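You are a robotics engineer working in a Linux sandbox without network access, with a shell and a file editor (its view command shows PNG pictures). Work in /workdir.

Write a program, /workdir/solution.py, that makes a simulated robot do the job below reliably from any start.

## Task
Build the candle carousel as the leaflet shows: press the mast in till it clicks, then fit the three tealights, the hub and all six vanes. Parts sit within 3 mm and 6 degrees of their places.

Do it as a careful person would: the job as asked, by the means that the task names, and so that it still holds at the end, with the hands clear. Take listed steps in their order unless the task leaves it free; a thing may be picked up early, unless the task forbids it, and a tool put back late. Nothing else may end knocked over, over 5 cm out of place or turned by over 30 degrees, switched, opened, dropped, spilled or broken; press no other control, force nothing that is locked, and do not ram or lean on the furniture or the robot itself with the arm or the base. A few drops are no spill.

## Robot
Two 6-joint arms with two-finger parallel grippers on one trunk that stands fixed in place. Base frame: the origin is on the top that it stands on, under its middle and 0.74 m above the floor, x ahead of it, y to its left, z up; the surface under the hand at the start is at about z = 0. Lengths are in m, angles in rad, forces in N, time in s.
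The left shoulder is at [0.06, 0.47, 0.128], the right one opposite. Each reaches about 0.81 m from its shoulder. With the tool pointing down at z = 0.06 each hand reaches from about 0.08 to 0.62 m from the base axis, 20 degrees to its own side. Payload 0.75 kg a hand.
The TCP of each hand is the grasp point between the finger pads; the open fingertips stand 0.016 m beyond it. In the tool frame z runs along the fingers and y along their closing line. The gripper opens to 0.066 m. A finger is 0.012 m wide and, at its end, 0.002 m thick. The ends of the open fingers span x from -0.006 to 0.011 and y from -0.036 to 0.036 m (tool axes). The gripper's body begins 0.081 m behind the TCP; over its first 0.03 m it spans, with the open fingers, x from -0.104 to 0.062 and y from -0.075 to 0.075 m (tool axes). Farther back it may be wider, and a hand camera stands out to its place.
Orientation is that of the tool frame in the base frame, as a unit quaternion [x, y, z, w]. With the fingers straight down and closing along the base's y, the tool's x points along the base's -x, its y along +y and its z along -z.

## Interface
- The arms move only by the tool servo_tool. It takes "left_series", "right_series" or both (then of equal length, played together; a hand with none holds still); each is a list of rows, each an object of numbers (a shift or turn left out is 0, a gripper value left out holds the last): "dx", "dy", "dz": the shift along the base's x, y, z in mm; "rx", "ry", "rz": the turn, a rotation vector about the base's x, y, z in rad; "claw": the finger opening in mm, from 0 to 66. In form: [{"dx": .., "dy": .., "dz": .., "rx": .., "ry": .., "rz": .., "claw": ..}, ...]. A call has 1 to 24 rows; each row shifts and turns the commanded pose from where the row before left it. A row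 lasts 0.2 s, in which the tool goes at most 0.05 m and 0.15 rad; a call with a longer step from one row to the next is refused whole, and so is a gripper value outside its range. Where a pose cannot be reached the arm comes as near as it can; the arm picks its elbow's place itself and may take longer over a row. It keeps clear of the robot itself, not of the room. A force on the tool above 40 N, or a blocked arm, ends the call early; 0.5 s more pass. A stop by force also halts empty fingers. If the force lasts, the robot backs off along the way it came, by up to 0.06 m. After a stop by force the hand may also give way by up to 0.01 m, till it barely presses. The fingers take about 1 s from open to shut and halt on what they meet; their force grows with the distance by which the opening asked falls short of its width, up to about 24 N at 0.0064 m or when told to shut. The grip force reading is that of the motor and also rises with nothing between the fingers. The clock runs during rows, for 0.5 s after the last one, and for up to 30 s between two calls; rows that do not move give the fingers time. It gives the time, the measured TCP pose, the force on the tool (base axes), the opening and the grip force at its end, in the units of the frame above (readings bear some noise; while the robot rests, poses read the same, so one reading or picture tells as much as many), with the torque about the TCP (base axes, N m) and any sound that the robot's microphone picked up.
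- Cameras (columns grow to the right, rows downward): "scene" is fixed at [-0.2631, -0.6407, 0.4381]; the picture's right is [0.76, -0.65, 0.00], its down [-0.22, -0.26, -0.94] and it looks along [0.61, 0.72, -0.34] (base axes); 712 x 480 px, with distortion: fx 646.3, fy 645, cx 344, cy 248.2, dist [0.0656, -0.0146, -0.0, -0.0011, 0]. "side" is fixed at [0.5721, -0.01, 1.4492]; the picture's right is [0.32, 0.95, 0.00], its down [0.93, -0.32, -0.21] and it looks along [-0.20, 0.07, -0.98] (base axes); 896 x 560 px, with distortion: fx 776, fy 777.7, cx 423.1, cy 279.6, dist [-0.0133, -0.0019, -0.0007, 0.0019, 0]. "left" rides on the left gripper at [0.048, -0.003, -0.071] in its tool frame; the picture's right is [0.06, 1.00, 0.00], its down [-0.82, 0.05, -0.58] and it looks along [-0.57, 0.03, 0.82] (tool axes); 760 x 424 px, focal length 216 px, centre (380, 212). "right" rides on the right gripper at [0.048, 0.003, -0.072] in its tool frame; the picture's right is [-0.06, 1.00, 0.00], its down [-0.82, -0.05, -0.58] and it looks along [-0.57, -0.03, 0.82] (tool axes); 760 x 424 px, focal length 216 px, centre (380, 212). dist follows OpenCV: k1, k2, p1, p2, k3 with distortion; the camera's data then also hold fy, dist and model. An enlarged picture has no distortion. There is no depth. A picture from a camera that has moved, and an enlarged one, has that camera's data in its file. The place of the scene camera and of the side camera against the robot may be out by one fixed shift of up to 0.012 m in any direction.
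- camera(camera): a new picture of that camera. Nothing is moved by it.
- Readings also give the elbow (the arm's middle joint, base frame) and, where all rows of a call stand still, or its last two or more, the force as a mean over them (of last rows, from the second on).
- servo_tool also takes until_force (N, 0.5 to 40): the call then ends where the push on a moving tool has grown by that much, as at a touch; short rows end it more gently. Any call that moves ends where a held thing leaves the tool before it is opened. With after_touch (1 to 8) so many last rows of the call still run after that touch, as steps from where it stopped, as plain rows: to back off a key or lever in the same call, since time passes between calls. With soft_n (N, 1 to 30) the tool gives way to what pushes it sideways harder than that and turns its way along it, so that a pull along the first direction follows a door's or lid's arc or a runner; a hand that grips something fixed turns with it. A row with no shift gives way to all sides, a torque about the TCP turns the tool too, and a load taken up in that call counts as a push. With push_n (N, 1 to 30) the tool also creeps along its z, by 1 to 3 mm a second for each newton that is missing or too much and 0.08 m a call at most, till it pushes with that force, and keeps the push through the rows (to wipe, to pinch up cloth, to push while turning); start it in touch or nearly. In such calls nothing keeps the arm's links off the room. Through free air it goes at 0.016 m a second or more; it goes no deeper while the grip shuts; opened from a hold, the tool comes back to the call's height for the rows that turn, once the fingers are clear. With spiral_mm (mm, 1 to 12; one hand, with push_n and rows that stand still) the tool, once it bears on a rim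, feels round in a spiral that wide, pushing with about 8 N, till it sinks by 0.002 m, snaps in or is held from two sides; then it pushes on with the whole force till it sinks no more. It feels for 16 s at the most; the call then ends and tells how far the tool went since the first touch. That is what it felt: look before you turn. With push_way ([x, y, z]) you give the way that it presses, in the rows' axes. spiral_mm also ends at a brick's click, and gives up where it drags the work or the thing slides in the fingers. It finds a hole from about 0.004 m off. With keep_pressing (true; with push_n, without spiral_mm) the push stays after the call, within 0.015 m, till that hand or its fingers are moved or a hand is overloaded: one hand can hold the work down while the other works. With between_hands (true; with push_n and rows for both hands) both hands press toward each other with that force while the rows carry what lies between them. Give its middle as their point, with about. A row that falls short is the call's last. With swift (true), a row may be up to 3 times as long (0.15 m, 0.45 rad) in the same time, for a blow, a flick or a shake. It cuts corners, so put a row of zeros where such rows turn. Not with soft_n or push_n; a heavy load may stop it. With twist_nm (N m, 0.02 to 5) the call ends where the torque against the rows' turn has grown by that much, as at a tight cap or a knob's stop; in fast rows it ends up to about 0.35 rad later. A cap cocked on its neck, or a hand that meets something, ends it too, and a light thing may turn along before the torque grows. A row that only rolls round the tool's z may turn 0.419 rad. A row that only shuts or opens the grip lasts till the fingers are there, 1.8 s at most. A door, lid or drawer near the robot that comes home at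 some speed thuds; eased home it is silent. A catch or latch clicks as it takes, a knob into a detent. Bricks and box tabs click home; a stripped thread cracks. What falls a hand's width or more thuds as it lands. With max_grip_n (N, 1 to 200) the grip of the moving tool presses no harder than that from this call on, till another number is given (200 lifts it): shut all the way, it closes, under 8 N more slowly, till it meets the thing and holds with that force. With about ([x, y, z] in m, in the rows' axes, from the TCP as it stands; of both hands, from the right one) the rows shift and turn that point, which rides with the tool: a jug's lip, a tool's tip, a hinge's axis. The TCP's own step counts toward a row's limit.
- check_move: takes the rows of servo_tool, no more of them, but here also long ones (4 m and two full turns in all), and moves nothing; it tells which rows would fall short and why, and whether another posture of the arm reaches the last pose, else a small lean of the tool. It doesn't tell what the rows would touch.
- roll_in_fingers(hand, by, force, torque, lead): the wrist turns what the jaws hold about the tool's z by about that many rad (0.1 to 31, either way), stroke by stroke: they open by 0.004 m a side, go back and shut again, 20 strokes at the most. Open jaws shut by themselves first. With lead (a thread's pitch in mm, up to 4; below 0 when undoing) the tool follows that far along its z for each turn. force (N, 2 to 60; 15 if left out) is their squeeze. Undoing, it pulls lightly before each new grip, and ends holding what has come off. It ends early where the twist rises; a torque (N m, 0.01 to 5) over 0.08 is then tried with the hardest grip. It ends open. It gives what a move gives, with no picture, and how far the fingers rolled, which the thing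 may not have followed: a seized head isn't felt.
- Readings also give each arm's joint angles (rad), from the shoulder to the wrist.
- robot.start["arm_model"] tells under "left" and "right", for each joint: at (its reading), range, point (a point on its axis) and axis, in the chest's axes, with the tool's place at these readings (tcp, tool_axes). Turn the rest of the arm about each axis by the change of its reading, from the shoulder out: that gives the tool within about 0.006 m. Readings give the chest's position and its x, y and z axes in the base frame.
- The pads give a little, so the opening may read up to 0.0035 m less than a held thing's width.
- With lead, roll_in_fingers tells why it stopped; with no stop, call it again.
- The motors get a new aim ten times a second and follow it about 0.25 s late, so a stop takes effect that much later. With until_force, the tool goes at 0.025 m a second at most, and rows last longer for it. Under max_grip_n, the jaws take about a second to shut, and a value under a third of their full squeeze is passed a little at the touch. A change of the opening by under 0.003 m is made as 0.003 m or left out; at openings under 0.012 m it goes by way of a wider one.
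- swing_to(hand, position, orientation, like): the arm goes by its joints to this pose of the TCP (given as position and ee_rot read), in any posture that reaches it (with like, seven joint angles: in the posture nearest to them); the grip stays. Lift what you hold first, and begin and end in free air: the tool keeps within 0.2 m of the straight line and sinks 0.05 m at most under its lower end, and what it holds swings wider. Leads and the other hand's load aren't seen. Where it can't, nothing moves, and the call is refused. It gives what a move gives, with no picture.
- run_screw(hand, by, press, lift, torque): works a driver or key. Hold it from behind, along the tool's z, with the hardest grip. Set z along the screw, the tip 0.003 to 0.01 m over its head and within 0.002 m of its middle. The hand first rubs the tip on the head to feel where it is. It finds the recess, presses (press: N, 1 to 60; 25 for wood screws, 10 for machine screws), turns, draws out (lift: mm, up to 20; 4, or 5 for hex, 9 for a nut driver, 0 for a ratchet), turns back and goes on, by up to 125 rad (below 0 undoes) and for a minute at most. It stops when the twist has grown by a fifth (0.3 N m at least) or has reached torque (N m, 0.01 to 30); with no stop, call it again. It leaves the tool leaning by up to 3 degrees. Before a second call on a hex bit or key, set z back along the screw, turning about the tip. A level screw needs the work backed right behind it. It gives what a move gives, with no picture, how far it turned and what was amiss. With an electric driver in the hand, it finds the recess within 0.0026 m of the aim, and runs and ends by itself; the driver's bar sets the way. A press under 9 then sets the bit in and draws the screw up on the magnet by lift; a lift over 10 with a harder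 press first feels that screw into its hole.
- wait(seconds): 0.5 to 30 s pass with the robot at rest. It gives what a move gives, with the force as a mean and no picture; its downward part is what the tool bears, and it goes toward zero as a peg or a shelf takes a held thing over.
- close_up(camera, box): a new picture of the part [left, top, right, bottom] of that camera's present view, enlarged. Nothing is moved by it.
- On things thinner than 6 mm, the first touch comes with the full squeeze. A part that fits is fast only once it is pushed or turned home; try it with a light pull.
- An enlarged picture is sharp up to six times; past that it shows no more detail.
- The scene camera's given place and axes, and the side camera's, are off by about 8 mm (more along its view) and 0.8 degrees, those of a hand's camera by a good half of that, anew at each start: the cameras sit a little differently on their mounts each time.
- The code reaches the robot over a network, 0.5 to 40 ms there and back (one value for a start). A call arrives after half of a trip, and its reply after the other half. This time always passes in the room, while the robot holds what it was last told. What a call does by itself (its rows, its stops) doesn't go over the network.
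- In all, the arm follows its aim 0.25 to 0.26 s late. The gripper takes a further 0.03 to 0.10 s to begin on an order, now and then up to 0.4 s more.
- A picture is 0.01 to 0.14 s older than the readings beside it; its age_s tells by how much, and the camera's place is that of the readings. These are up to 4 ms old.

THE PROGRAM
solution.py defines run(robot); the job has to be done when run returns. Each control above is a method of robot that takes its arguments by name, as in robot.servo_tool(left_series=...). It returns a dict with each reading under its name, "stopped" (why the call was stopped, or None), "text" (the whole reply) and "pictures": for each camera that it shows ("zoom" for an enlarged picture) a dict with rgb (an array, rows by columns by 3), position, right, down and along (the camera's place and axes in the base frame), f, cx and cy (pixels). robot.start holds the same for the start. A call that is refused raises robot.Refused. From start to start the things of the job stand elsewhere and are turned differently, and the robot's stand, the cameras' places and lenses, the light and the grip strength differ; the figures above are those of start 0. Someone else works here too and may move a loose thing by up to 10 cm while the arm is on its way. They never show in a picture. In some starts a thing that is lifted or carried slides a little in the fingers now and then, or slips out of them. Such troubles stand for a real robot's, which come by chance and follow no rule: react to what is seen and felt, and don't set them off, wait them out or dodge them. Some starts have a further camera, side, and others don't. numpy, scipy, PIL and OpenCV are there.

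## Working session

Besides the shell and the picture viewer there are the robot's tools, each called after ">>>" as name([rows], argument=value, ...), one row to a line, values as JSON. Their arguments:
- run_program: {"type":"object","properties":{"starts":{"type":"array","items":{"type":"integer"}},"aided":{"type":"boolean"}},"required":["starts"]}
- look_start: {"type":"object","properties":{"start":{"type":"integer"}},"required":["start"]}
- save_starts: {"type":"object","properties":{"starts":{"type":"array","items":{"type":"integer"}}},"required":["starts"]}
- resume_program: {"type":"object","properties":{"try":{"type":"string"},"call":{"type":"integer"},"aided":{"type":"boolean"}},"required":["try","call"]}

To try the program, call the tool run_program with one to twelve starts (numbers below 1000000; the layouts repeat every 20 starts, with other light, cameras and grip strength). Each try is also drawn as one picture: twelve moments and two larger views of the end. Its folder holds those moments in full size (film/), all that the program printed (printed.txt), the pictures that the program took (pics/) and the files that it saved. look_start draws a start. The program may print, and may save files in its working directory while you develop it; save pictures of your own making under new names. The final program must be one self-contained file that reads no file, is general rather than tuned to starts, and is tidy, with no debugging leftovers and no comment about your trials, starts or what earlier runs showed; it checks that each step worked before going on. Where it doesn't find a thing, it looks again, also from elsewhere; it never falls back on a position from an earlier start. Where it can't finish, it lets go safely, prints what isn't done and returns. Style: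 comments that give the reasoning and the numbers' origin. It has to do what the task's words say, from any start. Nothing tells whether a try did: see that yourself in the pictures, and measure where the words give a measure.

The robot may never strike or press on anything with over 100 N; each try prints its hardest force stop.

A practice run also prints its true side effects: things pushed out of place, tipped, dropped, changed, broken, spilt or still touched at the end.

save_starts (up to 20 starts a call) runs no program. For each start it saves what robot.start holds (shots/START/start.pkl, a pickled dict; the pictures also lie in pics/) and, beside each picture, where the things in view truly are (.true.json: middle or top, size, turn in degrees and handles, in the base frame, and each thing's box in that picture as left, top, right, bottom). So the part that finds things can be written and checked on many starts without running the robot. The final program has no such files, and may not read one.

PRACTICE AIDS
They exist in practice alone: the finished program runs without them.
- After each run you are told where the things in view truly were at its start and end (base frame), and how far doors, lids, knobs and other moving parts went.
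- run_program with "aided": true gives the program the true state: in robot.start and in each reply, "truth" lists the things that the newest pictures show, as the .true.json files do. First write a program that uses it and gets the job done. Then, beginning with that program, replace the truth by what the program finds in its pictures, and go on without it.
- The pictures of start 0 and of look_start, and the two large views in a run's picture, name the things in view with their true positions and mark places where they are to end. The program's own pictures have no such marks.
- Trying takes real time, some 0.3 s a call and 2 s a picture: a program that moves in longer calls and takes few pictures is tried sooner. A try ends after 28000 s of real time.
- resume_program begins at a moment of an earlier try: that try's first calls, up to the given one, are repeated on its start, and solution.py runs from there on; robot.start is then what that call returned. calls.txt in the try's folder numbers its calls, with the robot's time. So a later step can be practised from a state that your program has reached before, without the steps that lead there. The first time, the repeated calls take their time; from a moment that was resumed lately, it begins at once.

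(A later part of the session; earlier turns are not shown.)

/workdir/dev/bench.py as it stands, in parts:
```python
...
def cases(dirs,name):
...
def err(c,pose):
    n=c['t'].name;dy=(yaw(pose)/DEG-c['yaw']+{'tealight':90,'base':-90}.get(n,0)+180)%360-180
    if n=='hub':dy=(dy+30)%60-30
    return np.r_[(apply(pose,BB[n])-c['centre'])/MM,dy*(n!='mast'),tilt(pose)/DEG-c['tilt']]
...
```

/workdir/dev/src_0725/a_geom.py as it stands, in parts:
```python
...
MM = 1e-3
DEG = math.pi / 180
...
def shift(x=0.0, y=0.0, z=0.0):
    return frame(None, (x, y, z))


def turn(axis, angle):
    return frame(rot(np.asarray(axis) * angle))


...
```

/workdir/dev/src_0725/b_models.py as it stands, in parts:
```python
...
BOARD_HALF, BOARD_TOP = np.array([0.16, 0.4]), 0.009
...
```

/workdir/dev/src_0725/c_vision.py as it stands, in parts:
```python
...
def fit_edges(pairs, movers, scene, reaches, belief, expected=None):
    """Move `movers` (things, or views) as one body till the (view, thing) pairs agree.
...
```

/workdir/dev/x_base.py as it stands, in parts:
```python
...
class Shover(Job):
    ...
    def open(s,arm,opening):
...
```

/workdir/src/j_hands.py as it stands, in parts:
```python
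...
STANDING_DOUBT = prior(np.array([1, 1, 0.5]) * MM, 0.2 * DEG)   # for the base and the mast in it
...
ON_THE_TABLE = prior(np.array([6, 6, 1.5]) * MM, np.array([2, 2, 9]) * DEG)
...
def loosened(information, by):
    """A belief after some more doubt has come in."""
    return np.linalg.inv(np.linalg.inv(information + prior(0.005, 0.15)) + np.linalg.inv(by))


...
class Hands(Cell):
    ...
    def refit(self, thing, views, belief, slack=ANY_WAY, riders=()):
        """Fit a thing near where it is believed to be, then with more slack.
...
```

```bash
cd /workdir; sed -n 1,110p src/f_scene.py; sed -n 1,475p src/j_hands.py
```

```text
# --------------------------------------------------------------------------
# What stands where, how near an arm comes to it, and routes around it
# --------------------------------------------------------------------------

ROUTE_MARGIN = 0.016
ROWS_PER_RAD = np.array([11, 11, 10, 7, 7, 7])      # roughly, from the row limits and each joint's lever
# Balls (link, x, y, z, radius in mm) that cover an arm; those of the fingers move with the opening.
ARM_BALLS = ([(0, 0, 0, 200, 40), (0, 30, 0, 290, 50), (1, 0, 0, 0, 55), (2, 0, 0, 0, 45)]
             + [(1, 0, 0, z, 42) for z in (60, 120, 180, 240)]
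             + [(3, 0, 0, -160, 45), (3, -4, 0, -125, 42), (3, 51, 0, -86, 20), (3, -80, 0, -111, 38)]
             + [(3, x, y, -94, 27) for x in (-22, 14) for y in (-58, -20, 20, 58)])
LINK_BALLS = 9     # the first nine are the arm without its hand
FINGER_BALLS = [(3, 2, 10, 7), (2, 5, 0, 9), (1, 9, -13, 13), (0, 13, -30, 19), (-12, 18, -54, 18), (14, 18, -54, 18),
                (1, 19, -72, 22)]


def arm_balls(arm, q, opening=None, loaded=True):
    """Centres and radii of the balls around an arm and what it holds, for stacked angles."""
    half = (arm.opening if opening is None else opening) / 2 / MM
    balls = ARM_BALLS + [(3, x, side * (y + half), z, r) for x, y, z, r in FINGER_BALLS for side in (1, -1)]
    if arm.held and loaded:
        balls = balls + [(3, *point, 4) for point in apply(arm.grip, arm.held.shape.outposts()) / MM]
    balls = np.array(balls, float)
    poses = links(arm.calibration.base, q)[..., balls[:, 0].astype(int), :3, :]
    return (poses @ np.c_[balls[:, 1:4] * MM, np.ones(len(balls))][..., None])[..., 0], balls[:, 4] * MM


def leaflet_gap(points):
    """Distance from the leaflet, which leans away by 30 degrees behind the board, wherever along it it stands."""
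    x, y, z = np.moveaxis(points, -1, 0)
    return np.maximum(np.maximum((0.165 - x) * 0.87 + z * 0.49, z - 0.27), np.abs(y) - 0.27)


class Scene:
    def __init__(self, arms):
        self.arms = arms
        self.board = Thing("board", BOARD, np.eye(4))
        self.blocks = Thing("blocks", BLOCKS, np.eye(4))
        self.base = Thing("base", BASE, BASE_POSE)
        self.base_place = BASE_POSE
        self.parts = [Thing("mast", MAST, shift(STAND[0] * MM, STAND[1] * MM, 0.013))]      # first sought in its stand
        self._cloud = None, None
        self.rng = np.random.default_rng(0)

    @property
    def fixed(self):
        return [self.board, self.blocks, self.base]

    @property
    def things(self):
        return self.fixed + self.parts

    def seated(self, name):
        return [p for p in self.parts if p.name == name and p.seat]

    def loose(self, name=None):
        return [p for p in self.standing()[1:] if name in (None, p.name) and not p.seat]

    def rotor(self):
        """The hub on its needle, and the vanes that turn with it."""
        return self.seated("hub") + self.seated("vane")

    def assembled(self):
        """What stands on the base, each part after the one that bears it."""
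        return self.seated("mast") + self.seated("tealight") + self.rotor()

    def reseat(self):
        """Put what is assembled back on its true place, which the last look may have seen a millimetre off."""
        self.base.pose = self.base_place
        for part in self.assembled():
            part.pose = part.seat.pose

    def note_base(self):
        """The base is loose. If it was just seen farther off than a look errs (1.2 mm, 0.2 degrees), it has moved."""
        seen = shift(*self.base.pose[:2, 3], BOARD_TOP) @ turn(Z, yaw(self.base.pose))
        if np.any(np.array(apart(seen, self.base_place)) > (1.5 * MM, 0.7 * DEG)):
            log("BASE MOVED", difference(BASE_POSE, seen) / [MM, MM, MM, DEG, DEG, DEG])
            self.base_place = seen

    def about_mast(self, angle):
        return self.base_place @ turn(Z, angle) @ inverse(self.base_place)

    def spin_rotor(self, angle):
        seat = self.seated("hub")[0].seat
        seat.local = seat.local @ turn(Z, angle)
        self.reseat()

    def note_spin(self):
        """Take the hub's turn, as just seen, for that of its seat."""
        hub = self.seated("hub")[0]
        hub.seat.local = shift(*hub.seat.local[:3, 3]) @ turn(Z, yaw(hub.pose))

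    def standing(self):
        """The small things that are in nobody's hand."""
        return [self.blocks] + [p for p in self.parts if all(p is not arm.held for arm in self.arms)]

    def floor_gap(self, points):
        """Distance from the table, the board and the base."""
        z = points[..., 2]
        board = np.maximum((np.abs(points[..., :2]) - BOARD_HALF).max(-1), z - BOARD_TOP)
        base = np.maximum(np.linalg.norm(points[..., :2] - self.base.pose[:2, 3], axis=-1) - BASE_RADIUS * MM,
                          z - BOARD_TOP - BASE_HEIGHT * MM)
        return np.minimum(np.minimum(z, board), base)

    def room_gap(self, points):
        """Distance from all big things: also the leaflet, the walls, the robot's trunk and the arms' feet."""
        walls = (TABLE_HALF[1] + 0.005 - np.abs(points[..., 1]), TABLE_HALF[0] - points[..., 0])
        gap = np.min([self.floor_gap(points), leaflet_gap(points), *walls], axis=0)
        feet = [arm.calibration.base[:2, 3] for arm in self.arms]
        posts = [(foot, radius, top) for foot in feet for radius, top in ((0.112, 0.025), (0.08, 0.17))]
# --------------------------------------------------------------------------
# Picking up, handing over and putting in place, each checked by eye
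# --------------------------------------------------------------------------

POSTURE_DOUBT = prior(np.array([1, 1, 0.7]) * MM, 0.5 * DEG)    # how far two postures of the calibrated arms disagree
STANDING_DOUBT = prior(np.array([1, 1, 0.5]) * MM, 0.2 * DEG)   # for the base and the mast in it
GRIP_DOUBT = prior(np.array([0.8, 0.5, 0.8]) * MM, np.array([1.5, 3, 2.5]) * DEG)     # in the tool's axes
# How a thing may have moved unseen. The fingers fix it across their faces, but it may slide between them.
ANY_WAY = prior(6 * MM, 9 * DEG)
ON_THE_TABLE = prior(np.array([6, 6, 1.5]) * MM, np.array([2, 2, 9]) * DEG)
IN_THE_FINGERS = prior(np.array([6, 1, 6]) * MM, np.array([3, 10, 6]) * DEG)
EMPTY = 0.4 * MM        # shut fingers read less than this; on a petal they read 0.8 mm


class Lost(Trouble):
    """A part is not where it was believed to be."""

    def __init__(self, thing):
        super().__init__("the %s is not where it was" % thing.name)
        self.thing = thing


@contextlib.contextmanager
def trying(reach, thing):
    """If something goes wrong within, that grasp is avoided from then on."""
    try:
        yield
    except Trouble:
        thing.shunned.add((reach.arm, reach.grasp))
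        raise


def expect_at(reach, thing, distance, angle):
    """A grasp was checked for room only where the part was believed to be."""
    if np.any(np.array(apart(reach.tool, thing.pose @ reach.grasp.hold)) > (distance, angle)):
        raise Trouble("the %s has shifted" % thing.name)


def loosened(information, by):
    """A belief after some more doubt has come in."""
    return np.linalg.inv(np.linalg.inv(information + prior(0.005, 0.15)) + np.linalg.inv(by))


def turned_belief(information, R):
    both = np.kron(np.eye(2), R)
    return both @ information @ both.T


def is_home(thing, seat):
    """Within the 3 mm and 6 degrees allowed, less the error of a measurement (and a vane's droop)."""
    distance, angle = pose_change(thing.shape, seat.pose, thing.pose)
    if thing.shape is VANE:
        return distance < 2.2 * MM and angle < 4.5 * DEG
    return distance < 2.7 * MM and angle < 5 * DEG


def offset(thing, seat):
    """Where the end of a part that goes in first is, from where it will be."""
    return apply(thing.pose, thing.shape.entry) - apply(seat.pose, thing.shape.entry)


def has_entered(thing, seat):
    """Whether a peg or the needle is so far in that the part will stay when it is let go."""
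    x, y, z = offset(thing, seat)
    return z < seat.depth - 0.006 and math.hypot(x, y) < 0.005


def in_slot(thing, seat):
    """Whether a vane has its peg at least partly in a slot."""
    distance, angle = pose_change(thing.shape, seat.pose, thing.pose)
    return thing.shape is VANE and distance < PEG_LENGTH * MM and angle < 20 * DEG


def is_missing(view, pose, others):
    """Whether a view shows that there is no vane at a pose: under 30 % of it has its colours (else over 55 %)."""
    petal = np.array([(x, y, 0) for x in range(18, 60, 6) for y in (-6, 0, 6)]) * MM
    points = apply(pose, np.vstack([np.linspace((14, 0, 7), (35, 0, 7), 8) * MM, apply(PETAL, petal)]))
    pixels, depth = view.project(points)
    seen = view.inside(pixels, depth) & view.unhidden(points, others)
    if seen.sum() < 6:
        return False
    # Look 2 mm around each point, as a petal may be seen edge-on.
    around = (0.002 * view.f / depth[seen])[:, None, None] * np.array([(0, 0), (1, 0), (-1, 0), (0, 1), (0, -1)])
    rgb = view.sample(pixels[seen, None] + around)
    return np.maximum(likeness(PINK, rgb, view.cast), likeness(WOOD, rgb, view.cast)).max(1).mean() < 0.3


class Hands(Cell):
    def __init__(self, robot):
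        super().__init__(robot)
        self.planner = Planner(self.scene)

    def close_look(self, arm, thing):
        return self.look(arm, thing.middle, thing.shape.radius + 0.008)

    def refit(self, thing, views, belief, slack=ANY_WAY, riders=()):
        """Fit a thing near where it is believed to be, then with more slack.

        Gives the share of its outline that is found, or 0 if it isn't there.
        """
        movers, things = [thing, *riders], self.scene.things
        expected = [mover.pose for mover in movers]
        best = Fit(), expected, belief
        for reaches, belief in (((3, 2, 1.5, 1), belief), ((10, 7, 4, 2.5, 1.5, 1), loosened(belief, slack))):
            for mover, pose in zip(movers, expected):
                mover.pose = pose
            fit = fit_edges([(view, thing) for view in views], movers, things, reaches, belief)
            if fit.share > best[0].share + 0.1 * (best[0].share > thing.shape.least_share):
                best = fit, [mover.pose for mover in movers], belief
            if fit.share > 0.8:
                break
        fit, poses, belief = best
        found = fit.share > thing.shape.least_share and fit.count >= 25
        log("refit", thing.name, "share %.2f" % fit.share, fit.count, difference(expected[0], poses[0]) / [MM, MM, MM, DEG, DEG, DEG])
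        for mover, pose in zip(movers, poses if found else expected):
            mover.pose = pose
        if found:
            thing.information = fit.information + belief
        keep(self, "view", views, thing)
        return fit.share * found

    def sight(self, arm, thing, slack=ANY_WAY):
        return self.refit(thing, [self.close_look(arm, thing)], loosened(thing.information, POSTURE_DOUBT), slack)

    def sight_held(self, arm, view=None):
        """Measure how the part lies in the fingers."""
        thing, view = arm.held, view or self.close_look(arm, arm.held)
        if abs(arm.opening - arm.gripped) > 2.5 * MM:   # the fingers have got onto another part of it, or off it
            raise Lost(thing)
        belief, slack = (turned_belief(doubt, arm.pose[:3, :3]) for doubt in (GRIP_DOUBT, IN_THE_FINGERS))
        for swung in (0, 20, -20, 40, -40) if arm.opening > EMPTY else (0,):
            thing.pose = arm.pose @ shift(*TIP) @ turn(Y, swung * DEG) @ shift(*-TIP) @ arm.grip
            if self.refit(thing, [view], belief, slack):
                before, arm.grip = arm.grip, inverse(arm.pose) @ thing.pose
                slide = apply(arm.grip, thing.shape.entry) - apply(before, thing.shape.entry)
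                arm.unsure |= np.linalg.norm(slide) > 2.5 * MM
                return
        thing.pose = arm.pose @ arm.grip
        raise Lost(thing)

    def show(self, arm):
        """Let the other hand look at a held part from the side.

        A hand's own camera sees little of what it holds, and may misjudge by 3 mm how far off that is.
        """
        thing, arm.unsure = arm.held, False
        goal = self.viewpoint(arm.other, thing, 0.14, (0, 75), [(arm.pose @ arm.calibration.mount)[:3, 3]])
        log("show", goal)
        if goal is not None:
            with contextlib.suppress(Trouble):
                self.travel(arm.other, goal, meeting=True)
                thing.information = turned_belief(IN_THE_FINGERS, arm.pose[:3, :3])
                if self.sight(arm.other, thing) and self.sight(arm, thing):
                    arm.grip = inverse(arm.pose) @ thing.pose
                thing.pose = arm.pose @ arm.grip

    def sight_base(self, arm):
        scene = self.scene
        self.refit(scene.base, [self.close_look(arm, scene.base)], STANDING_DOUBT, ON_THE_TABLE, scene.assembled())
        scene.note_base()
        scene.reseat()

    def match_rotor(self, view, spin):
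        """Fit the rotor from a trial turn. Gives the share of its slots' and shanks' edges found, and the fitted turn.

        The hub's rim looks the same at any turn, and the petals wobble too much to count.
        """
        rotor = self.scene.rotor()
        trial = [Thing(t.name, t.shape, self.scene.about_mast(spin) @ t.pose) for t in rotor]
        things = trial + [t for t in self.scene.things if t not in rotor]
        belief = prior(1 * MM, np.array([1.5, 1.5, 6]) * DEG)
        fit = fit_edges([(view, t) for t in trial], trial, things, (5, 3, 1.5), belief)
        found = [m["good"][m["in_hole"] if m["thing"] is trial[0] else m["outline"] & (m["colours"] == WOOD)]
                 for m in fit.matches]
        return sum(map(np.sum, found)) / (sum(map(len, found)) + 3), wrapped(yaw(trial[0].pose) - yaw(rotor[0].pose))

    def sight_rotor(self, arm, view=None):
        """Measure the hub on its needle, where it tips by two degrees and spins at a touch. Gives its turn."""
        scene = self.scene
        scene.reseat()
        hub, *vanes = scene.rotor()
        before, view = yaw(hub.pose), view or self.close_look(arm, hub)
        # The right turn finds some 90 % of the edges, a wrong one under 45 %, and one that is
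        # off by whole slots up to 85 %. A greater turn has to fit clearly better than a smaller one.
        share, spin = self.match_rotor(view, 0)
        for trial in (7, -7, 14, -14, 21, -21, 28, -28):
            if share < 0.8:
                match = self.match_rotor(view, trial * DEG)
                share, spin = max((share, spin), match, key=lambda m: m[0] - 0.2 * abs(m[1]))
        # Only a vane that is seen not to be there is a reason to think that it has gone round by whole slots.
        others, spins = [t for t in scene.things if t not in vanes], spin + np.arange(6) * 60 * DEG
        possible = [trial for trial in spins
                    if not any(is_missing(view, scene.about_mast(trial) @ vane.pose, others) for vane in vanes)]
        if spin not in possible:
            other = max((self.match_rotor(view, trial) for trial in possible), default=(0, 0))
            if other[0] > max(share + 0.1, 0.75):
                share, spin = other
        log("rotor", "%.2f %.0f" % (share, spin / DEG))
        scene.spin_rotor(spin * (share > 0.45))
        belief = prior(1 * MM, 1.5 * DEG)
        if not self.refit(hub, [view], belief, prior(3 * MM, np.array([5, 5, 1]) * DEG), vanes) and share < 0.45:
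            raise Lost(hub)
        scene.note_spin()
        return wrapped(yaw(hub.pose) - before)

    def expect_rotor(self, arm, view=None):
        if abs(self.sight_rotor(arm, view)) > 10 * DEG:
            raise Trouble("the hub has turned")

    def await_rotor(self, arm):
        """Watch the hub till it has come to rest."""
        for count in range(10):
            if count:
                arm.call(self.robot.wait, seconds=1.0)
            if abs(self.sight_rotor(arm)) < (2 if count else 4) * DEG:
                break
        self.scene.reseat()

    def shut(self, arm, width):
        """Close the fingers; tells whether they have met something of this width."""
        arm.send(np.array([arm.command] * 2), 0.0)
        log("shut on", "%.1f of %.1f" % (arm.opening / MM, width / MM), arm.reply[arm.side + "_finger_force"])
        # The pads give by up to 3.5 mm.
        return max(width - 0.0045, EMPTY) < arm.opening < width + 0.003

    def open(self, arm, opening):
        arm.held = None
        arm.send(np.array([arm.command] * 2), opening)

    def let_go(self, arm, opening):
        self.open(arm, opening)
        self.draw_back(arm)

    def draw_back(self, arm):
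        """Back out along the fingers. Near the end of the arm's reach, lean a little or stop short."""
        start = arm.pose
        arm.go(start @ shift(z=-0.012), 0.006, rest=0)
        leans = [(0, 0)] + [(angle, azimuth) for angle in (4, 8) for azimuth in range(0, 360, 45)]
        goals = np.array([start @ shift(*TIP - back * Z) @ turn(heading(azimuth), angle * DEG) @ shift(*-TIP)
                          for back in (HOVER, 0.035, 0.025) for angle, azimuth in leans])
        in_reach = np.abs(arm.angles(goals) - arm.q).max(1) < 0.8
        arm.go(goals[np.argmax(in_reach)], 0.02)

    def set_down(self, arm, drop, opening):
        """Lower the held part and let go; by steps, as it may hang lower than it is believed to."""
        start = arm.pose
        for depth in np.linspace(0, drop, 1 + math.ceil(drop / 0.01))[1:]:
            arm.go(shift(z=-depth) @ start, 0.005)
            if arm.pose[2, 3] > start[2, 3] - depth + 0.004:
                break
        self.let_go(arm, opening)

    def reach_in(self, reach, thing):
        """From the hover, bring the open fingers round a part. Tells whether they have got there."""
        arm, tool = reach.arm, thing.pose @ reach.grasp.hold
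        arm.go(tool @ shift(z=-0.014), 0.02, within=1 * MM)
        arm.go(tool, 0.006, within=1.3 * MM)
        log("at grasp", (apply(arm.pose, TIP) - apply(tool, TIP)) / MM)
        return arm.miss(tool) < 3 * MM

    def take(self, reach, thing):
        arm = reach.arm
        with trying(reach, thing):
            if not (self.reach_in(reach, thing) and self.shut(arm, reach.grasp.width)):
                self.let_go(arm, reach.opening)
                raise Trouble("the fingers missed the " + thing.name)
        # The closing fingers draw the part to their middle.
        grip = inverse(arm.pose) @ thing.pose
        grip[1, 3] -= apply(grip @ reach.grasp.hold, TIP)[1]
        arm.held, arm.grip, arm.grasp, arm.gripped, arm.unsure = thing, grip, reach.grasp, arm.opening, False
        thing.pose = arm.pose @ grip

    def pick(self, reach, thing):
        arm = reach.arm
        with trying(reach, thing):
            self.travel(arm, reach.hover, reach.opening)
        # A poor fit, or three failed grasps, may mean that the part was taken to lie the wrong way up.
        share = self.sight(arm, thing, ON_THE_TABLE)
        if share < thing.shape.least_share + 0.13 * (not thing.seen_closely) or len(thing.shunned) >= 3:
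            raise Lost(thing)
        expect_at(reach, thing, 0.005, 8 * DEG)
        self.take(reach, thing)
        lying, low = thing.pose, arm.pose[2, 3]
        try:
            with trying(reach, thing):
                arm.go(shift(z=0.004) @ arm.pose, 0.004, rest=0)
                arm.go(shift(z=LIFT - 0.004) @ arm.pose, 0.012)
                self.sight_held(arm)
        except Trouble:
            # Nothing is carried off that hangs in the fingers who knows how. It is sought where it was, first.
            self.set_down(arm, max(arm.pose[2, 3] - low, 0) * (arm.opening > EMPTY), reach.opening)
            thing.pose = lying
            raise Trouble("the %s slipped" % thing.name) from None

    def hand_over(self, giving, taking):
        giver, taker, thing = giving.arm, taking.arm, giving.arm.held
        self.travel(giver, giving.hover)
        with trying(taking, thing):
            self.travel(taker, taking.hover, taking.opening, meeting=True)
            if not self.sight(taker, thing):
                raise Lost(thing)
        giver.grip = inverse(giver.pose) @ thing.pose
        expect_at(taking, thing, 0.008, 12 * DEG)
        self.take(taking, thing)
        self.let_go(giver, giving.opening)
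        self.sight_held(taker)

    def aim(self, arm, seat):
        """One picture of the held part and its seat: what is off in the calibration then cancels."""
        scene, thing, over, support = self.scene, arm.held, arm.pose, seat.support
        scene.reseat()
        if thing.shape is HUB and support.shape is MAST:
            # The hub hides the needle below it, so draw it aside, away from the camera.
            with contextlib.suppress(Trouble):
                arm.go(shift(*-0.042 * unit(over[:3, 0] * [1, 1, 0]) + 0.005 * Z) @ over, 0.02)
        view = self.look(arm, (apply(seat.pose, thing.shape.entry) + thing.middle) / 2, 0.065)
        self.sight_held(arm, view)
        if arm.unsure and support is not scene.board:
            self.show(arm)
        if support.shape is HUB:
            self.expect_rotor(arm, view)
            # The peg will right the hub; and should it have drawn the hub up, it has to push it down again.
            seen, known = (apply(pose, HUB_TOP * MM * Z) for pose in (support.pose, support.seat.pose))
            support.pose = shift(*np.clip(seen - known, -0.002, 0.002)) @ support.seat.pose
        elif support is not scene.board:
            # Where it is too much hidden, its known place is good to a millimetre as well.
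            self.refit(support, [view], STANDING_DOUBT)
            scene.note_base()

    def lower(self, arm, seat, height, step, within=None, aside=0.0):
        """Take the held part to this height over its seat, and so far aside along its x."""
        goal = shift(z=height) @ seat.pose @ shift(x=aside) @ inverse(arm.grip)
        arm.go(goal, step, within, apply(arm.grip, arm.held.shape.entry))
        log("lowered to", "%.0f" % (height / MM), (offset(arm.held, seat) - height * Z) / MM, arm.reply[arm.side + "_contact_force"])

    def enter(self, arm, seat):
        """Get the held part into its seat; if it stays on the rim or slips off it, look and aim again."""
        thing = arm.held
        # The camera looks along a held vane, and sees its peg up to 2 mm farther from the hub's middle than it is.
        for aside in np.array([0.5, 0.8, 1.8, -0.5]) * MM * (thing.shape is VANE):
            self.aim(arm, seat)
            if np.linalg.norm(offset(thing, seat)[:2]) > 0.01:
                self.lower(arm, seat, seat.depth + OVER, 0.02)
            self.lower(arm, seat, seat.depth + 0.003, 0.008, 0.9 * MM, aside)
            # The arm gives about 1 mm per newton, so a part on the rim is pressed with some 6 N only.
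            self.lower(arm, seat, max(seat.depth - 0.007, -0.001), 0.003, aside=aside)
            if offset(thing, seat)[2] < max(seat.depth - 0.003, 0.003) and self.push_down(arm, seat):
                return
            arm.go(shift(z=seat.depth + 0.01 - offset(thing, seat)[2]) @ arm.pose, 0.006)
            arm.unsure = True
        raise Trouble("the %s doesn't go in" % thing.name)

    def push_down(self, arm, seat):
        """Aim below the seat, which presses by as many newtons as millimetres. Tells whether the part is in."""
        # A vane may jam at any height, and the hub tips away under it by a millimetre.
        aims = {VANE: (-0.003, -0.007), HUB: (-0.001, -0.005), MAST: (-0.001,), TEALIGHT: ()}[arm.held.shape]
        for height in aims if seat.depth else ():
            with contextlib.suppress(Trouble):
                self.lower(arm, seat, height, 0.003)
            if not has_entered(arm.held, seat):
                return False
            if offset(arm.held, seat)[2] < 0.001:
                break
        if arm.held.shape not in (VANE, HUB) or not seat.depth:
            return True
        # The readings would be the same if the part had given way between the fingers; and it would fall far.
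        try:
            self.sight_held(arm)
        except Lost:
            return offset(arm.held, seat)[2] < 0.003
        log("held in seat", offset(arm.held, seat) / MM)
        return has_entered(arm.held, seat)

    def press_home(self, arm):
        """Push the mast down till its catch is heard; such a push fit takes 30 N at the most."""
        for force in (18, 24, 30):
            if not arm.snapped:
                arm.call(self.robot.servo_tool, **{arm.side + "_series": [{}] * 7}, push_n=force, push_way=[0, 0, -1])
        arm.anchor()

    def place(self, reach):
        """Put the held part in its seat and open the fingers."""
        arm, seat, thing = reach.arm, reach.seat, reach.arm.held
        self.travel(arm, reach.hover)
        arm.snapped = False
        self.enter(arm, seat)
        if thing.shape is MAST:
            # It may have clicked even if the push breaks off, and must not be pulled at then.
            with contextlib.suppress(Trouble):
                self.press_home(arm)
        # With a deep grip the fingertips may have come down on the base, and would drag it along as they open.
        fingers = hand_things(arm)[0]
        if self.scene.floor_gap(apply(fingers.pose, fingers.shape.corners)).min() < LEAST_GAP:
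            log("TIPS LOW")
            arm.go(shift(z=0.003) @ arm.pose, 0.003)
        self.open(arm, reach.opening)
        thing.pose, thing.shunned = seat.pose, set()

    def press_again(self, vane):
        """Push a vane on into its slot; pulling it out would lift the hub off with it. Gives the arm."""
        grasps = [g for g in grasps_of("vane") if g.seats]
        reach = min((r for arm in self.arms for r in self.planner.picks(arm, vane, grasps, 1)),
                    key=lambda r: r.cost, default=None)
        if not reach:
            raise Trouble("a vane that stands too high is out of reach")
        arm, local = reach.arm, inverse(vane.seat.pose) @ vane.pose
        self.travel(arm, reach.hover, reach.opening)
        self.expect_rotor(arm)
        vane.pose = vane.seat.pose @ local
        self.sight(arm, vane)
        self.take(reach, vane)
        with contextlib.suppress(Trouble):
            self.lower(arm, vane.seat, -0.007, 0.003)
        self.let_go(arm, reach.opening)
        return arm

    def second_look(self, arm, thing, views):
        """Add a close view of a thing from another side."""
        for arm in (arm, arm.other):
            goal = self.viewpoint(arm, thing, 0.07, unlike=[view.pose[:3, 3] for view in views])
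            if goal is not None and not arm.held:
                with contextlib.suppress(Trouble):
                    self.travel(arm, goal)
                    return views.append(self.seat_look(arm, thing))

    def seat_look(self, arm, thing):
        """A close view of a seated part; of a vane, together with the hub."""
        if thing.shape is VANE:
            return self.look(arm, apply(thing.pose, 0.02 * X), 0.075)
        return self.close_look(arm, thing)

    def sits(self, arm, thing):
        """Whether a part is home in its seat. Raises Lost if it is gone."""
        views = [self.seat_look(arm, thing)]
        for again in (False, True):
            self.scene.reseat()
            if again:
                self.second_look(arm, thing, views)
            if thing.shape is VANE:     # it is judged against the hub as the same picture shows it
                views = views[-1:]
                self.sight_rotor(views[0].arm, views[0])
            elif again:                 # perhaps it is the base that is out of place
                self.sight_base(views[-1].arm)
            found = self.refit(thing, views, prior(np.array([0.8, 0.8, 1.5]) * MM, 2 * DEG))
            log("off seat", thing.name, np.array(pose_change(thing.shape, thing.seat.pose, thing.pose)) / [MM, DEG], difference(thing.seat.pose, thing.pose) / [MM, MM, MM, DEG, DEG, DEG])
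            if found and is_home(thing, thing.seat):
                return True
        if not found:
            raise Lost(thing)
        return False

    def drag_rotor(self, arm, angle):
        """With the open fingers round a seated vane, turn the hub. Caged so, it neither jams nor runs on."""
        path, done = self.planner.drag(arm, arm.pose, angle)
        log("drag", angle / DEG, done / DEG)
        if len(path):
            for q in path[[len(path) // 2, -1]]:
                if ball_gap(*arm_balls(arm, q), *arm_balls(arm.other, arm.other.q)) < ARMS_APART:
                    self.park(arm.other, make_way=False)
            arm.follow(path, rest=2)
            self.scene.spin_rotor(done)

    def turn_rotor(self, arms, angle):
        reach = self.planner.crank(arms, angle)
        if not reach:
            raise Trouble("the hub can't be turned")
        arm = reach.arm
        if arm.other.held:
            self.park(arm.other)
        self.travel(arm, reach.hover, reach.opening)
        self.expect_rotor(arm)
        if self.reach_in(reach, reach.vane):
            self.drag_rotor(arm, angle)
        self.draw_back(arm)
        self.await_rotor(arm)
```

```bash
cd /workdir; ls runs/046_start202; grep -n "BASE MOVED" -B14 -A14 runs/046_start202/log.txt | cut -c1-220 | head -150
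```

```text
calls.txt
film
film.png
log.txt
pics
printed.txt
solution.py
state_hub0.pkl
state_hub1.pkl
state_mast1.pkl
state_survey.pkl
state_tealight0.pkl
state_tealight1.pkl
state_tealight2.pkl
state_tealight3.pkl
state_vane1.pkl
state_vane2.pkl
state_vane3.pkl
state_vane4.pkl
state_vane5.pkl
state_vane6.pkl
views
155- 177   294 STATE tealight2 call 177
156- 177   294 PLAN tealight [-130.17   -0.29   21.  ] r w39 lean10 c0.81 -> r w39 lean10 c0.71 on base yaw -60 spin 0
157- 180   304 refit tealight share 0.69 265 [-0.4  -0.24 -0.48 -0.04  0.03  0.53]
158- 180   304    view 26 ERR [ 0.6 -0.2 -0.5] yaw 0.5 tilt 0.1/0 true [-131.    0.   21.] -30
159- 189   313 at grasp [-0.02 -0.44 -0.2 ]
160- 190   314 FAULT deep
161- 191   315 shut on 37.2 of 38.6 23.0
162- 194   317 refit tealight share 0.82 284 [ 0.01  0.21 -0.1  -1.2   0.02 -0.5 ]
163- 194   317    view 27 ERR [-0.2  0.4 -0.4] yaw -0.1 tilt 2.3/1 true [-131.   -3.   48.] -30
164- 194   317 DELIVER tealight r w39 lean-1 c0.00 -> r w39 lean11 c0.57 on base yaw -60 spin 0
165- 196   323 refit tealight share 0.83 285 [-0.24  0.04  0.34  0.22  0.1   0.3 ]
166- 196   323    view 28 ERR [-0.3 -0.  -0.5] yaw 0.1 tilt 0.4/1 true [ 16. -44.  60.] 30
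167- 196   323 refit base share 0.90 123 [-0.09  0.23 -0.42 -0.08 -0.87 -2.04]
168- 196   323    view 29 ERR [-0.2  0.2 -0.4] yaw -2.0 tilt 0.9/0 true [-10.   0.  19.] -90
169: 196   323 BASE MOVED [-0.09  0.23  0.    0.    0.   -2.04]
170- 201   328 lowered to 9 [ 0.92 -0.07  1.31] [7.1, 10.2, -1.0]
171- 202   329 lowered to -1 [1.34 1.26 5.55] [1.4, 0.9, 2.9]
172- 204   330 refit tealight share 0.84 285 [-0.2   0.1   0.16  0.28  0.35 -0.2 ]
173- 204   330    view 30 ERR [-0.3  0.1 -0. ] yaw 0.2 tilt 1.6/2 true [ 14. -41.  51.] 28
174- 204   330 show [-0.51  0.33  2.24 -1.86  1.08  2.57]
175- 207   338 refit tealight share 0.51 159 [-1.57  0.64 -0.45 -0.29  2.83 -0.73]
176- 207   338    view 31 ERR [-0.6  0.5 -0.7] yaw -0.4 tilt 1.7/2 true [ 14. -40.  55.] 28
177- 208   338 refit tealight share 0.70 280 [ 1.1  -0.69  0.4  -0.16 -0.64  0.4 ]
178- 208   338    view 32 ERR [ 0.4 -0.1 -0.3] yaw -0.0 tilt 1.1/2 true [ 14. -40.  55.] 28
179- 208   338 refit base share 0.91 112 [ 0.05  0.21  0.02 -0.09 -0.14 -0.02]
180- 208   338    view 33 ERR [-0.1  0.5  0. ] yaw -2.1 tilt 0.2/0 true [-10.   0.  19.] -90
181- 213   343 lowered to 9 [-0.85  0.55  1.25] [2.8, 4.1, -2.7]
182- 214   344 lowered to -1 [1.17 1.57 5.91] [-0.1, -1.1, 4.2]
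183- 216   345 refit tealight share 0.83 281 [ 0.24  0.05  0.16  0.26 -1.43  0.12]
```

```bash
cd /workdir; cat dev/vw.py; cat dev/t91.py; sed -n 183,215p runs/046_start202/log.txt | cut -c1-200; grep -n "def fit_edges" -A75 src/c_vision.py
```

```text
"""python3 dev/vw.py run_dir n[:i] ... [-raw] -> v/a.png"""
exec(open('/workdir/dev/sv.py').read())
ALL=dict(SHAPES,board=BOARD,blocks=BLOCKS,base=BASE)
def loadv(d,n):
    D=pickle.load(open(f'{d}/views/{int(n):03d}.pkl','rb'));T=[]
    for t in D['things']:
        x=Thing(t['name'],ALL[t['name']],t['pose']);x.__dict__.update(t);T.append(x)
    return [undump(v) for v in D['views']],T,T[D['index']]
if __name__=='__main__':
    a=[x for x in sys.argv[2:] if x[0]!='-'];ims=[];L=[];d=sys.argv[1]
    for s in a:
        if '/' in s:d=s;continue
        V,T,t=loadv(d,s.split(':')[0])
        for v in ([V[int(s.split(':')[1])]] if ':' in s else V):
            ims.append(v.rgb if '-raw' in sys.argv else overlay(G,v,T[1:],T));L.append(s)
    c=3 if '-3' in sys.argv else 2
    save(ims,min(c,len(ims)),760 if c==2 else 520,L)
import re,glob,numpy as np,collections
rows=[];moved=collections.Counter()
for f in sorted(glob.glob('/workdir/runs/0[2-4]*/log.txt')):
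    L=open(f,errors='ignore').read().split('\n')
    for a,b in zip(L,L[1:]):
        if 'refit base' in a:
            m=re.search(r'ERR \[([^\]]*)\] yaw (\S+) tilt \S+ true \[([^\]]*)\] (\S+)',b)
            s=re.search(r'share (\S+) (\d+)',a)
            if m:
                e=[float(x) for x in m.group(1).split()];t=[float(x) for x in m.group(3).split()]
                rows.append(e+[float(m.group(2)),float(s.group(1)),int(s.group(2))])
                if abs(t[0]+10)>1 or abs(t[1])>1 or abs(int(m.group(4))+90)>0: moved[(f.split('/')[3],tuple(t),m.group(4))]+=1
R=np.array(rows);print(len(R));d=np.hypot(R[:,0],R[:,1])
for n,v in(('xy',d),('z',abs(R[:,2])),('yaw',abs(R[:,3]))):print(n,np.percentile(v,[50,90,99,100]).round(2))
print('share',np.percentile(R[:,4],[0,1,10,50]),'count',np.percentile(R[:,5],[0,1,10,50]))
print(moved)
 216   345 refit tealight share 0.83 281 [ 0.24  0.05  0.16  0.26 -1.43  0.12]
 216   345    view 34 ERR [-0.3  0.   0.5] yaw 0.2 tilt 1.7/2 true [ 15. -42.  49.] 28
 216   345 show [-0.51  0.34  2.23 -1.86  1.08  2.57]
 218   346 refit tealight share 0.48 180 [ 2.58 -0.98  1.24 -1.39 -1.96 -1.16]
 218   346    view 35 ERR [ 2.1 -0.7  1.2] yaw -0.8 tilt 3.7/2 true [ 15. -42.  50.] 28
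 219   346 refit tealight share 0.69 284 [-2.18  0.91 -1.43  1.17  0.7   1.39]
 219   346    view 36 ERR [ 0.1 -0.1 -0.2] yaw 0.6 tilt 2.9/2 true [ 15. -42.  50.] 28
 219   346 refit base share 0.87 119 [ 0.03  0.24 -0.01 -0.1  -0.13  0.01]
 219   346    view 37 ERR [-0.1  0.5 -0. ] yaw -2.0 tilt 0.2/0 true [-10.   0.  19.] -90
 221   349 lowered to 9 [ 0.44 -0.2   0.58] [-0.2, 0.8, 2.0]
 222   350 lowered to -1 [-0.03 -0.39  2.23] [1.5, 1.7, 2.2]
 222   350 OPEN tips gap 3.8 foot z 24.3 force [1.5, 1.7, 2.2]
 226   353 refit tealight share 0.87 260 [ 0.23  0.03 -0.12 -0.09  0.02 -0.06]
 226   353    view 38 ERR [ 0.6  0.1 -0.1] yaw -0.1 tilt 0.1/0 true [ 13. -44.  35.] 28
 226   353 off seat tealight [0.27 0.12] [ 0.23  0.03 -0.12 -0.09  0.02 -0.06]
 226   353 STATE tealight3 call 226
 227   353 refit tealight share 0.87 260 [ 0.23  0.05 -0.13 -0.03  0.07 -0.08]
 227   353    view 39 ERR [ 0.6  0.1 -0.1] yaw -0.1 tilt 0.1/0 true [ 13. -44.  35.] 28
 227   353 off seat tealight [0.28 0.11] [ 0.23  0.05 -0.13 -0.03  0.07 -0.08]
 228   353 refit tealight share 0.47 224 [ 3.38 -1.03 -2.63 -3.08 -3.5  -9.19]
 228   353    view 40 ERR [ 3.6  1.7 -2.7] yaw -11.1 tilt 4.7/0 true [-61.   0.  35.] -90
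 228   353 off seat tealight [ 3.83 10.31] [ 3.38 -1.03 -2.63 -3.08 -3.5  -9.19]
 232   363 refit base share 0.81 219 [ 0.62 -0.   -0.82 -0.02  0.07  0.01]
 232   363    view 41 ERR [ 0.5  0.2 -0.8] yaw -2.0 tilt 0.1/0 true [-10.   0.  19.] -90
 232   363 refit tealight share 0.54 483 [-0.83 -1.57 -0.13  0.49  0.19  1.9 ]
 232   363    view 42 ERR [ 0.1  0.3 -0.1] yaw -0.1 tilt 0.5/0 true [-61.   0.  35.] -90
 232   363 off seat tealight [1.86 1.97] [-0.83 -1.57 -0.13  0.49  0.19  1.9 ]
 233   363 refit tealight share 0.63 241 [-0.09 -0.62 -0.64  0.71 -0.19  3.21]
 233   363    view 43 ERR [ 0.3 -0.2 -0.6] yaw 0.2 tilt 0.7/0 true [16. 42. 35.] 151
 233   363 off seat tealight [1.   3.29] [-0.09 -0.62 -0.64  0.71 -0.19  3.21]
 233   363 STATE tealight3 call 233
 233   363 PLAN hub [ 24.23 330.18  26.1 ] l w15 lean0 c0.43 -> l w15 lean0 c0.48 on mast yaw -152 spin 0
 236   372 refit hub share 0.00 0 [0. 0. 0. 0. 0. 0.]
226:def fit_edges(pairs, movers, scene, reaches, belief, expected=None):
227-    """Move `movers` (things, or views) as one body till the (view, thing) pairs agree.
228-
229-    `reaches` are the search widths (mm) of the rounds. `belief` is the
230-    information that the first mover has the `expected` pose (or its present one).
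231-    """
232-    lead = movers[0]
233-    expected = lead.pose.copy() if expected is None else expected
234-    sign = -1 if isinstance(lead, View) else 1
235-    matches, information = [], np.zeros((6, 6))
236-    for reach in reaches:
237-        matches = [match_edges(view, thing, [t for t in scene if t is not thing], reach * MM) for view, thing in pairs]
238-        matches = [m for m in matches if m]
239-        if not matches:
240-            return Fit()
241-        for narrowing in (1.0, 0.7, 0.5):
242-            information, pull = np.zeros((6, 6)), np.zeros(6)
243-            for m in matches:
244-                misfit, jacobian = edge_rows(m, lead.pose[:3, 3])
245-                width = np.maximum(m["span"] * narrowing, 1.3)
246-                # An edge is found to about a third of a pixel, and neighbouring
247-                # points err alike, so that about six of them count as one.
248-                variance = 6 * (0.35 ** 2 + (m["thing"].shape.fuzz * m["view"].f / m["depth"]) ** 2)
249-                weight = m["weight"] * np.clip(1 - (misfit / width) ** 2, 0, 1) ** 2 / variance
250-                information += jacobian.T @ (jacobian * weight[:, None])
251-                pull += sign * jacobian.T @ (weight * misfit)
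252-            step = np.linalg.solve(information + belief, pull + belief @ difference(lead.pose, expected))
253-            pivot = lead.pose[:3, 3]
254-            motion = frame(rot(step[3:]), pivot + step[:3]) @ shift(*-pivot)
255-            for mover in movers:
256-                mover.pose = motion @ mover.pose
257-    found = count = 0
258-    for m in matches:
259-        tolerance = np.maximum(1.0, 0.45 * MM * m["view"].f / m["depth"])
260-        m["good"] = (np.abs(edge_rows(m, lead.pose[:3, 3])[0]) < tolerance) & (m["weight"] > 0.1)
261-        found, count = found + m["good"][m["outline"]].sum(), count + m["outline"].sum()
262-    return Fit(found / max(count, 1), count, information, matches)
```

```bash
cd /workdir; grep -n "BASE MOVED" -B2 runs/04[3-6]*/log.txt | cut -c1-200; cat dev/t53.py | head -40; cat dev/x_base.py
```

```text
runs/046_start202/log.txt-167- 196   323 refit base share 0.90 123 [-0.09  0.23 -0.42 -0.08 -0.87 -2.04]
runs/046_start202/log.txt-168- 196   323    view 29 ERR [-0.2  0.2 -0.4] yaw -2.0 tilt 0.9/0 true [-10.   0.  19.] -90
runs/046_start202/log.txt:169: 196   323 BASE MOVED [-0.09  0.23  0.    0.    0.   -2.04]
--
runs/046_start216/log.txt-101-  92   142 refit base share 0.93 142 [-1.52  1.57 -0.44  0.07 -0.34 -0.46]
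runs/046_start216/log.txt-102-  92   142    view 16 ERR [-0.6 -0.4 -0.4] yaw 0.5 tilt 0.4/0 true [-11.   2.  19.] -91
runs/046_start216/log.txt:103:  92   142 BASE MOVED [-1.52  1.57  0.    0.    0.   -0.46]
"""replay refits of a kind with the present code: python3 dev/t53.py name [run pattern]"""
exec(open('/workdir/dev/bench.py').read())
name=sys.argv[1];pat=sys.argv[2] if len(sys.argv)>2 else 'runs/023_*'
def log(*a):pass
class S:pass
H=Hands.__new__(Hands);H.scene=S()
R=collections.defaultdict(list);t0=time.time()
for c in cases(sorted(glob.glob(pat)),name):
    t=c['t'];H.scene.things=c['T'];t.pose=c['pre']
    kind='held' if c['held'] else 'seated' if c['seated'] else 'loose'
    if name=='tealight' and kind=='loose' and c['tilt']==0:
        t.pose=settled(TEALIGHT,t.pose)
    if kind=='held':
        belief,slack=held_beliefs(c['tool']) if 'held_beliefs' in G else (turned_belief(prior(np.array([1, 0.5, 1]) * MM, np.array([2, 4, 2]) * DEG), c['tool'][:3, :3]),None)
    elif kind=='seated':belief,slack=prior(1.5*MM,2*DEG),G.get('SEATED_SLACK')
    else:
        belief=loosened(prior([.5*MM,.5*MM,.3*MM],[.01,.01,.03]),POSTURE_DOUBT);slack=G.get('STANDING_SLACK')
    ok=H.refit(t,c['V'],belief,*([slack] if slack is not None else []))
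    f=fit_edges([(v,t) for v in c['V']],[t],c['T'],(1,),prior(1e-5,1e-5))
    R[kind].append((c['d'][5:],c['n'],ok,f.share,f.count,err(c,t.pose),err(c,c['post']),c['share']))
for k,v in R.items():
    for j,l in((6,'old'),(5,'new')):
        E=np.array([x[j] for x in v]);print(k,l,len(v),'median',np.median(E,0),'p90',np.percentile(abs(E),90,axis=0),'max',abs(E).max(0),'share p5 %.2f p50 %.2f'%tuple(np.percentile([x[3 if j==5 else 7] for x in v],[5,50])))
    for x in v:
        if not x[2] or abs(x[5][:3]).max()>2.2 or abs(x[5][3:]).max()>3.5:print('    ',*x[:3],'%.2f'%x[3],*x[4:7])
print(time.time()-t0)
# deep grips on tealights, and a shove of the base through one seated tealight
class Shover(Job):
    def __init__(s,r):
        super().__init__(r)
        s.frng=np.random.default_rng(int(abs(r.start['left_position'][0]*1e4+r.start['right_position'][1]*3e4)))
        s.when=int(s.frng.choice([1,2,3,3]));s.count=0
    def reach_in(s,reach,thing):
        ok=super().reach_in(reach,thing)
        if thing.name=='tealight' and s.frng.random()<0.7:
            reach.arm.go(shift(z=-s.frng.uniform(0.003,0.005))@reach.arm.pose,0.003);log('FAULT deep')
        return ok
    def open(s,arm,opening):
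        t=arm.held
        if t and t.name=='tealight':
            tips=apply(arm.pose,fingers_shape(round(arm.opening/MM)).corners)
            log('OPEN tips gap %.1f'%(s.scene.floor_gap(tips).min()/MM),'foot z %.1f'%(t.pose[2,3]/MM),'force',arm.reply[arm.side+'_contact_force'])
            if np.linalg.norm(t.pose[:2,3]-BASE_POSE[:2,3])<0.07 and t.pose[2,3]<0.027:
                s.count+=1
                if s.count==s.when:
                    a=s.frng.uniform(0,360);d=s.frng.uniform(0.004,0.01)
                    with contextlib.suppress(Trouble):arm.go(shift(*d*heading(a))@arm.pose,0.003)
                    log('FAULT shove',a,d)
        super().open(arm,opening)
Job=Shover
_run=run
def run(robot):
    guarded(lambda:_run(Proxy(robot)),2700)
```

```bash
cd /workdir; python3 dev/vw.py runs/046_start202 29 41 && echo ok
```

```text
ok
```

View /workdir/v/a.png

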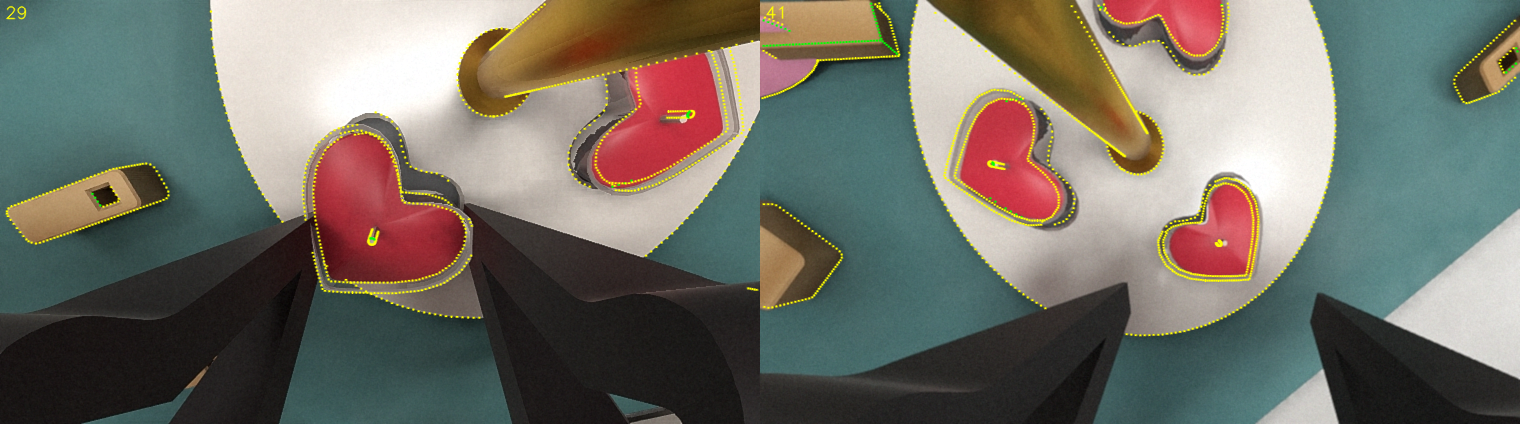

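```bash
cd /workdir; cat dev/bench.py | head -50
```

```text
"""replay of saved refits: cases(run dirs) -> list of dicts"""
import sys,re
_a=sys.argv;sys.argv=sys.argv[:1]
exec(open('/workdir/dev/vw.py').read().split("if __name__")[0]);sys.argv=_a
np.set_printoptions(precision=1,suppress=True,linewidth=170)
BB={'vane':np.array([.0411,0,.0035]),'hub':np.array([0,0,.017]),'tealight':np.array([0,0,.012]),'mast':np.array([0,0,.075]),'base':np.array([0,0,.01])}
def cases(dirs,name):
    for d in dirs:
        for l in open(d+'/log.txt',errors='ignore'):
            m=re.search(r'refit (\w+) share ([\d.]+) (\d+) \[(.*?)\]',l)
            if m:last=m
            m=re.search(r'view (\d+) ERR',l)
            if m and last[1]==name:
                n=int(m[1]);V,T,t=loadv(d,n);D=pickle.load(open(f'{d}/views/{n:03d}.pkl','rb'))
                diff=np.array([float(x) for x in last[4].split()])*[MM,MM,MM,DEG,DEG,DEG]
                found=float(last[2])>t.shape.least_share
                pre=moved(t.pose,-diff) if found else t.pose.copy()
                at=apply(t.pose,BB[name])+D['origin'];TT=D['truth']['things'] if isinstance(D['truth'],dict) else D['truth']
                tr=min((x for x in TT if name in x['name']),key=lambda x:np.linalg.norm(at-x['centre']))
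                fing=V[0].blockers[0 if V[0].side=='left' else 1];op=abs(fing.shape.corners[:,1]).min()*2
                held=t.shape.distance(apply(inverse(t.pose),apply(fing.pose,TIP-[0,0,.002]))[None])[0]<.002
                yield dict(d=d,n=n,V=V,T=T,t=t,pre=pre,post=t.pose.copy(),centre=np.array(tr['centre'])-D['origin'],yaw=tr['yaw'],tilt=tr['tilt'],held=held,tool=fing.pose,seated=bool(t.seat),share=float(last[2]))
def err(c,pose):
    n=c['t'].name;dy=(yaw(pose)/DEG-c['yaw']+{'tealight':90,'base':-90}.get(n,0)+180)%360-180
    if n=='hub':dy=(dy+30)%60-30
    return np.r_[(apply(pose,BB[n])-c['centre'])/MM,dy*(n!='mast'),tilt(pose)/DEG-c['tilt']]
def flat_truth(c):return shift(*c['centre']-[0,0,.012])@turn(Z,(c['yaw']-90)*DEG)
def crop(v,at,half,size):
    px,d=v.project(np.array(at));r=half*v.f/d;k=size/(2*r)
    w=View(dict(rgb=cv2.warpAffine(v.rgb,np.array([[k,0,size/2-k*px[0]],[0,k,size/2-k*px[1]]]),(size,size),flags=cv2.INTER_CUBIC),f=v.f*k,cx=size/2+k*(v.middle[0]-px[0])+.5,cy=size/2+k*(v.middle[1]-px[1])+.5),v.pose,v.cast);w.blockers=v.blockers;return w
```

```bash
cd /workdir; cat > dev/t92.py <<'EOF'
exec(open('/workdir/dev/bench.py').read())
def log(*a):pass
class S:pass
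H=Hands.__new__(Hands);H.scene=S()
rows=[];t0=time.time()
for c in cases(sorted(glob.glob('runs/04[3-6]_*'))+sorted(glob.glob('runs/035_*')),'base'):
    if time.time()-t0>400:break
    t=c['t'];H.scene.things=c['T']
    true=shift(*c['centre'][:2],BOARD_TOP)@turn(Z,(c['yaw']+90)*DEG)
    out=[]
    for start in (true, true@shift(2*MM,-1.5*MM)@turn(Z,2*DEG)):
        t.pose=start.copy()
        f=fit_edges([(v,t) for v in c['V']],[t],c['T'],(10,7,4,2.5,1.5,1),loosened(STANDING_DOUBT,ON_THE_TABLE))
        cov=np.linalg.inv(f.information+loosened(STANDING_DOUBT,ON_THE_TABLE))
        e=err(c,t.pose)
        out+= [np.hypot(*e[:2]),e[3],np.sqrt(cov[5,5])/DEG,f.share]
        t.pose=start.copy()
        s=H.refit(t,c['V'],STANDING_DOUBT,ON_THE_TABLE);e=err(c,t.pose)
        out+=[np.hypot(*e[:2]),e[3],np.sqrt(np.linalg.inv(t.information)[5,5])/DEG]
    nl=sum(1 for x in c['T'] if x.name=='tealight' and x.seat)
    rows.append([nl,f.count]+out)
    if abs(out[1])>0.7 or abs(out[5])>0.7 or abs(out[12])>0.9: print(c['d'][5:],c['n'],np.array(rows[-1]).round(2).tolist())
R=np.array(rows);print(len(R));np.set_printoptions(precision=2)
for q in (10,50,90,99):print(q,np.percentile(abs(R),q,axis=0))
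EOF
timeout 500 python3 dev/t92.py
```

```text
Traceback (most recent call last):
  File "/workdir/dev/t92.py", line 6, in <module>
    for c in cases(sorted(glob.glob('runs/04[3-6]_*'))+sorted(glob.glob('runs/035_*')),'base'):
             ~~~~~^^^^^^^^^^^^^^^^^^^^^^^^^^^^^^^^^^^^^^^^^^^^^^^^^^^^^^^^^^^^^^^^^^^^^^^^^^^^
  File "<string>", line 9, in cases
FileNotFoundError: [Errno 2] No such file or directory: 'runs/043_start196/log.txt'
```

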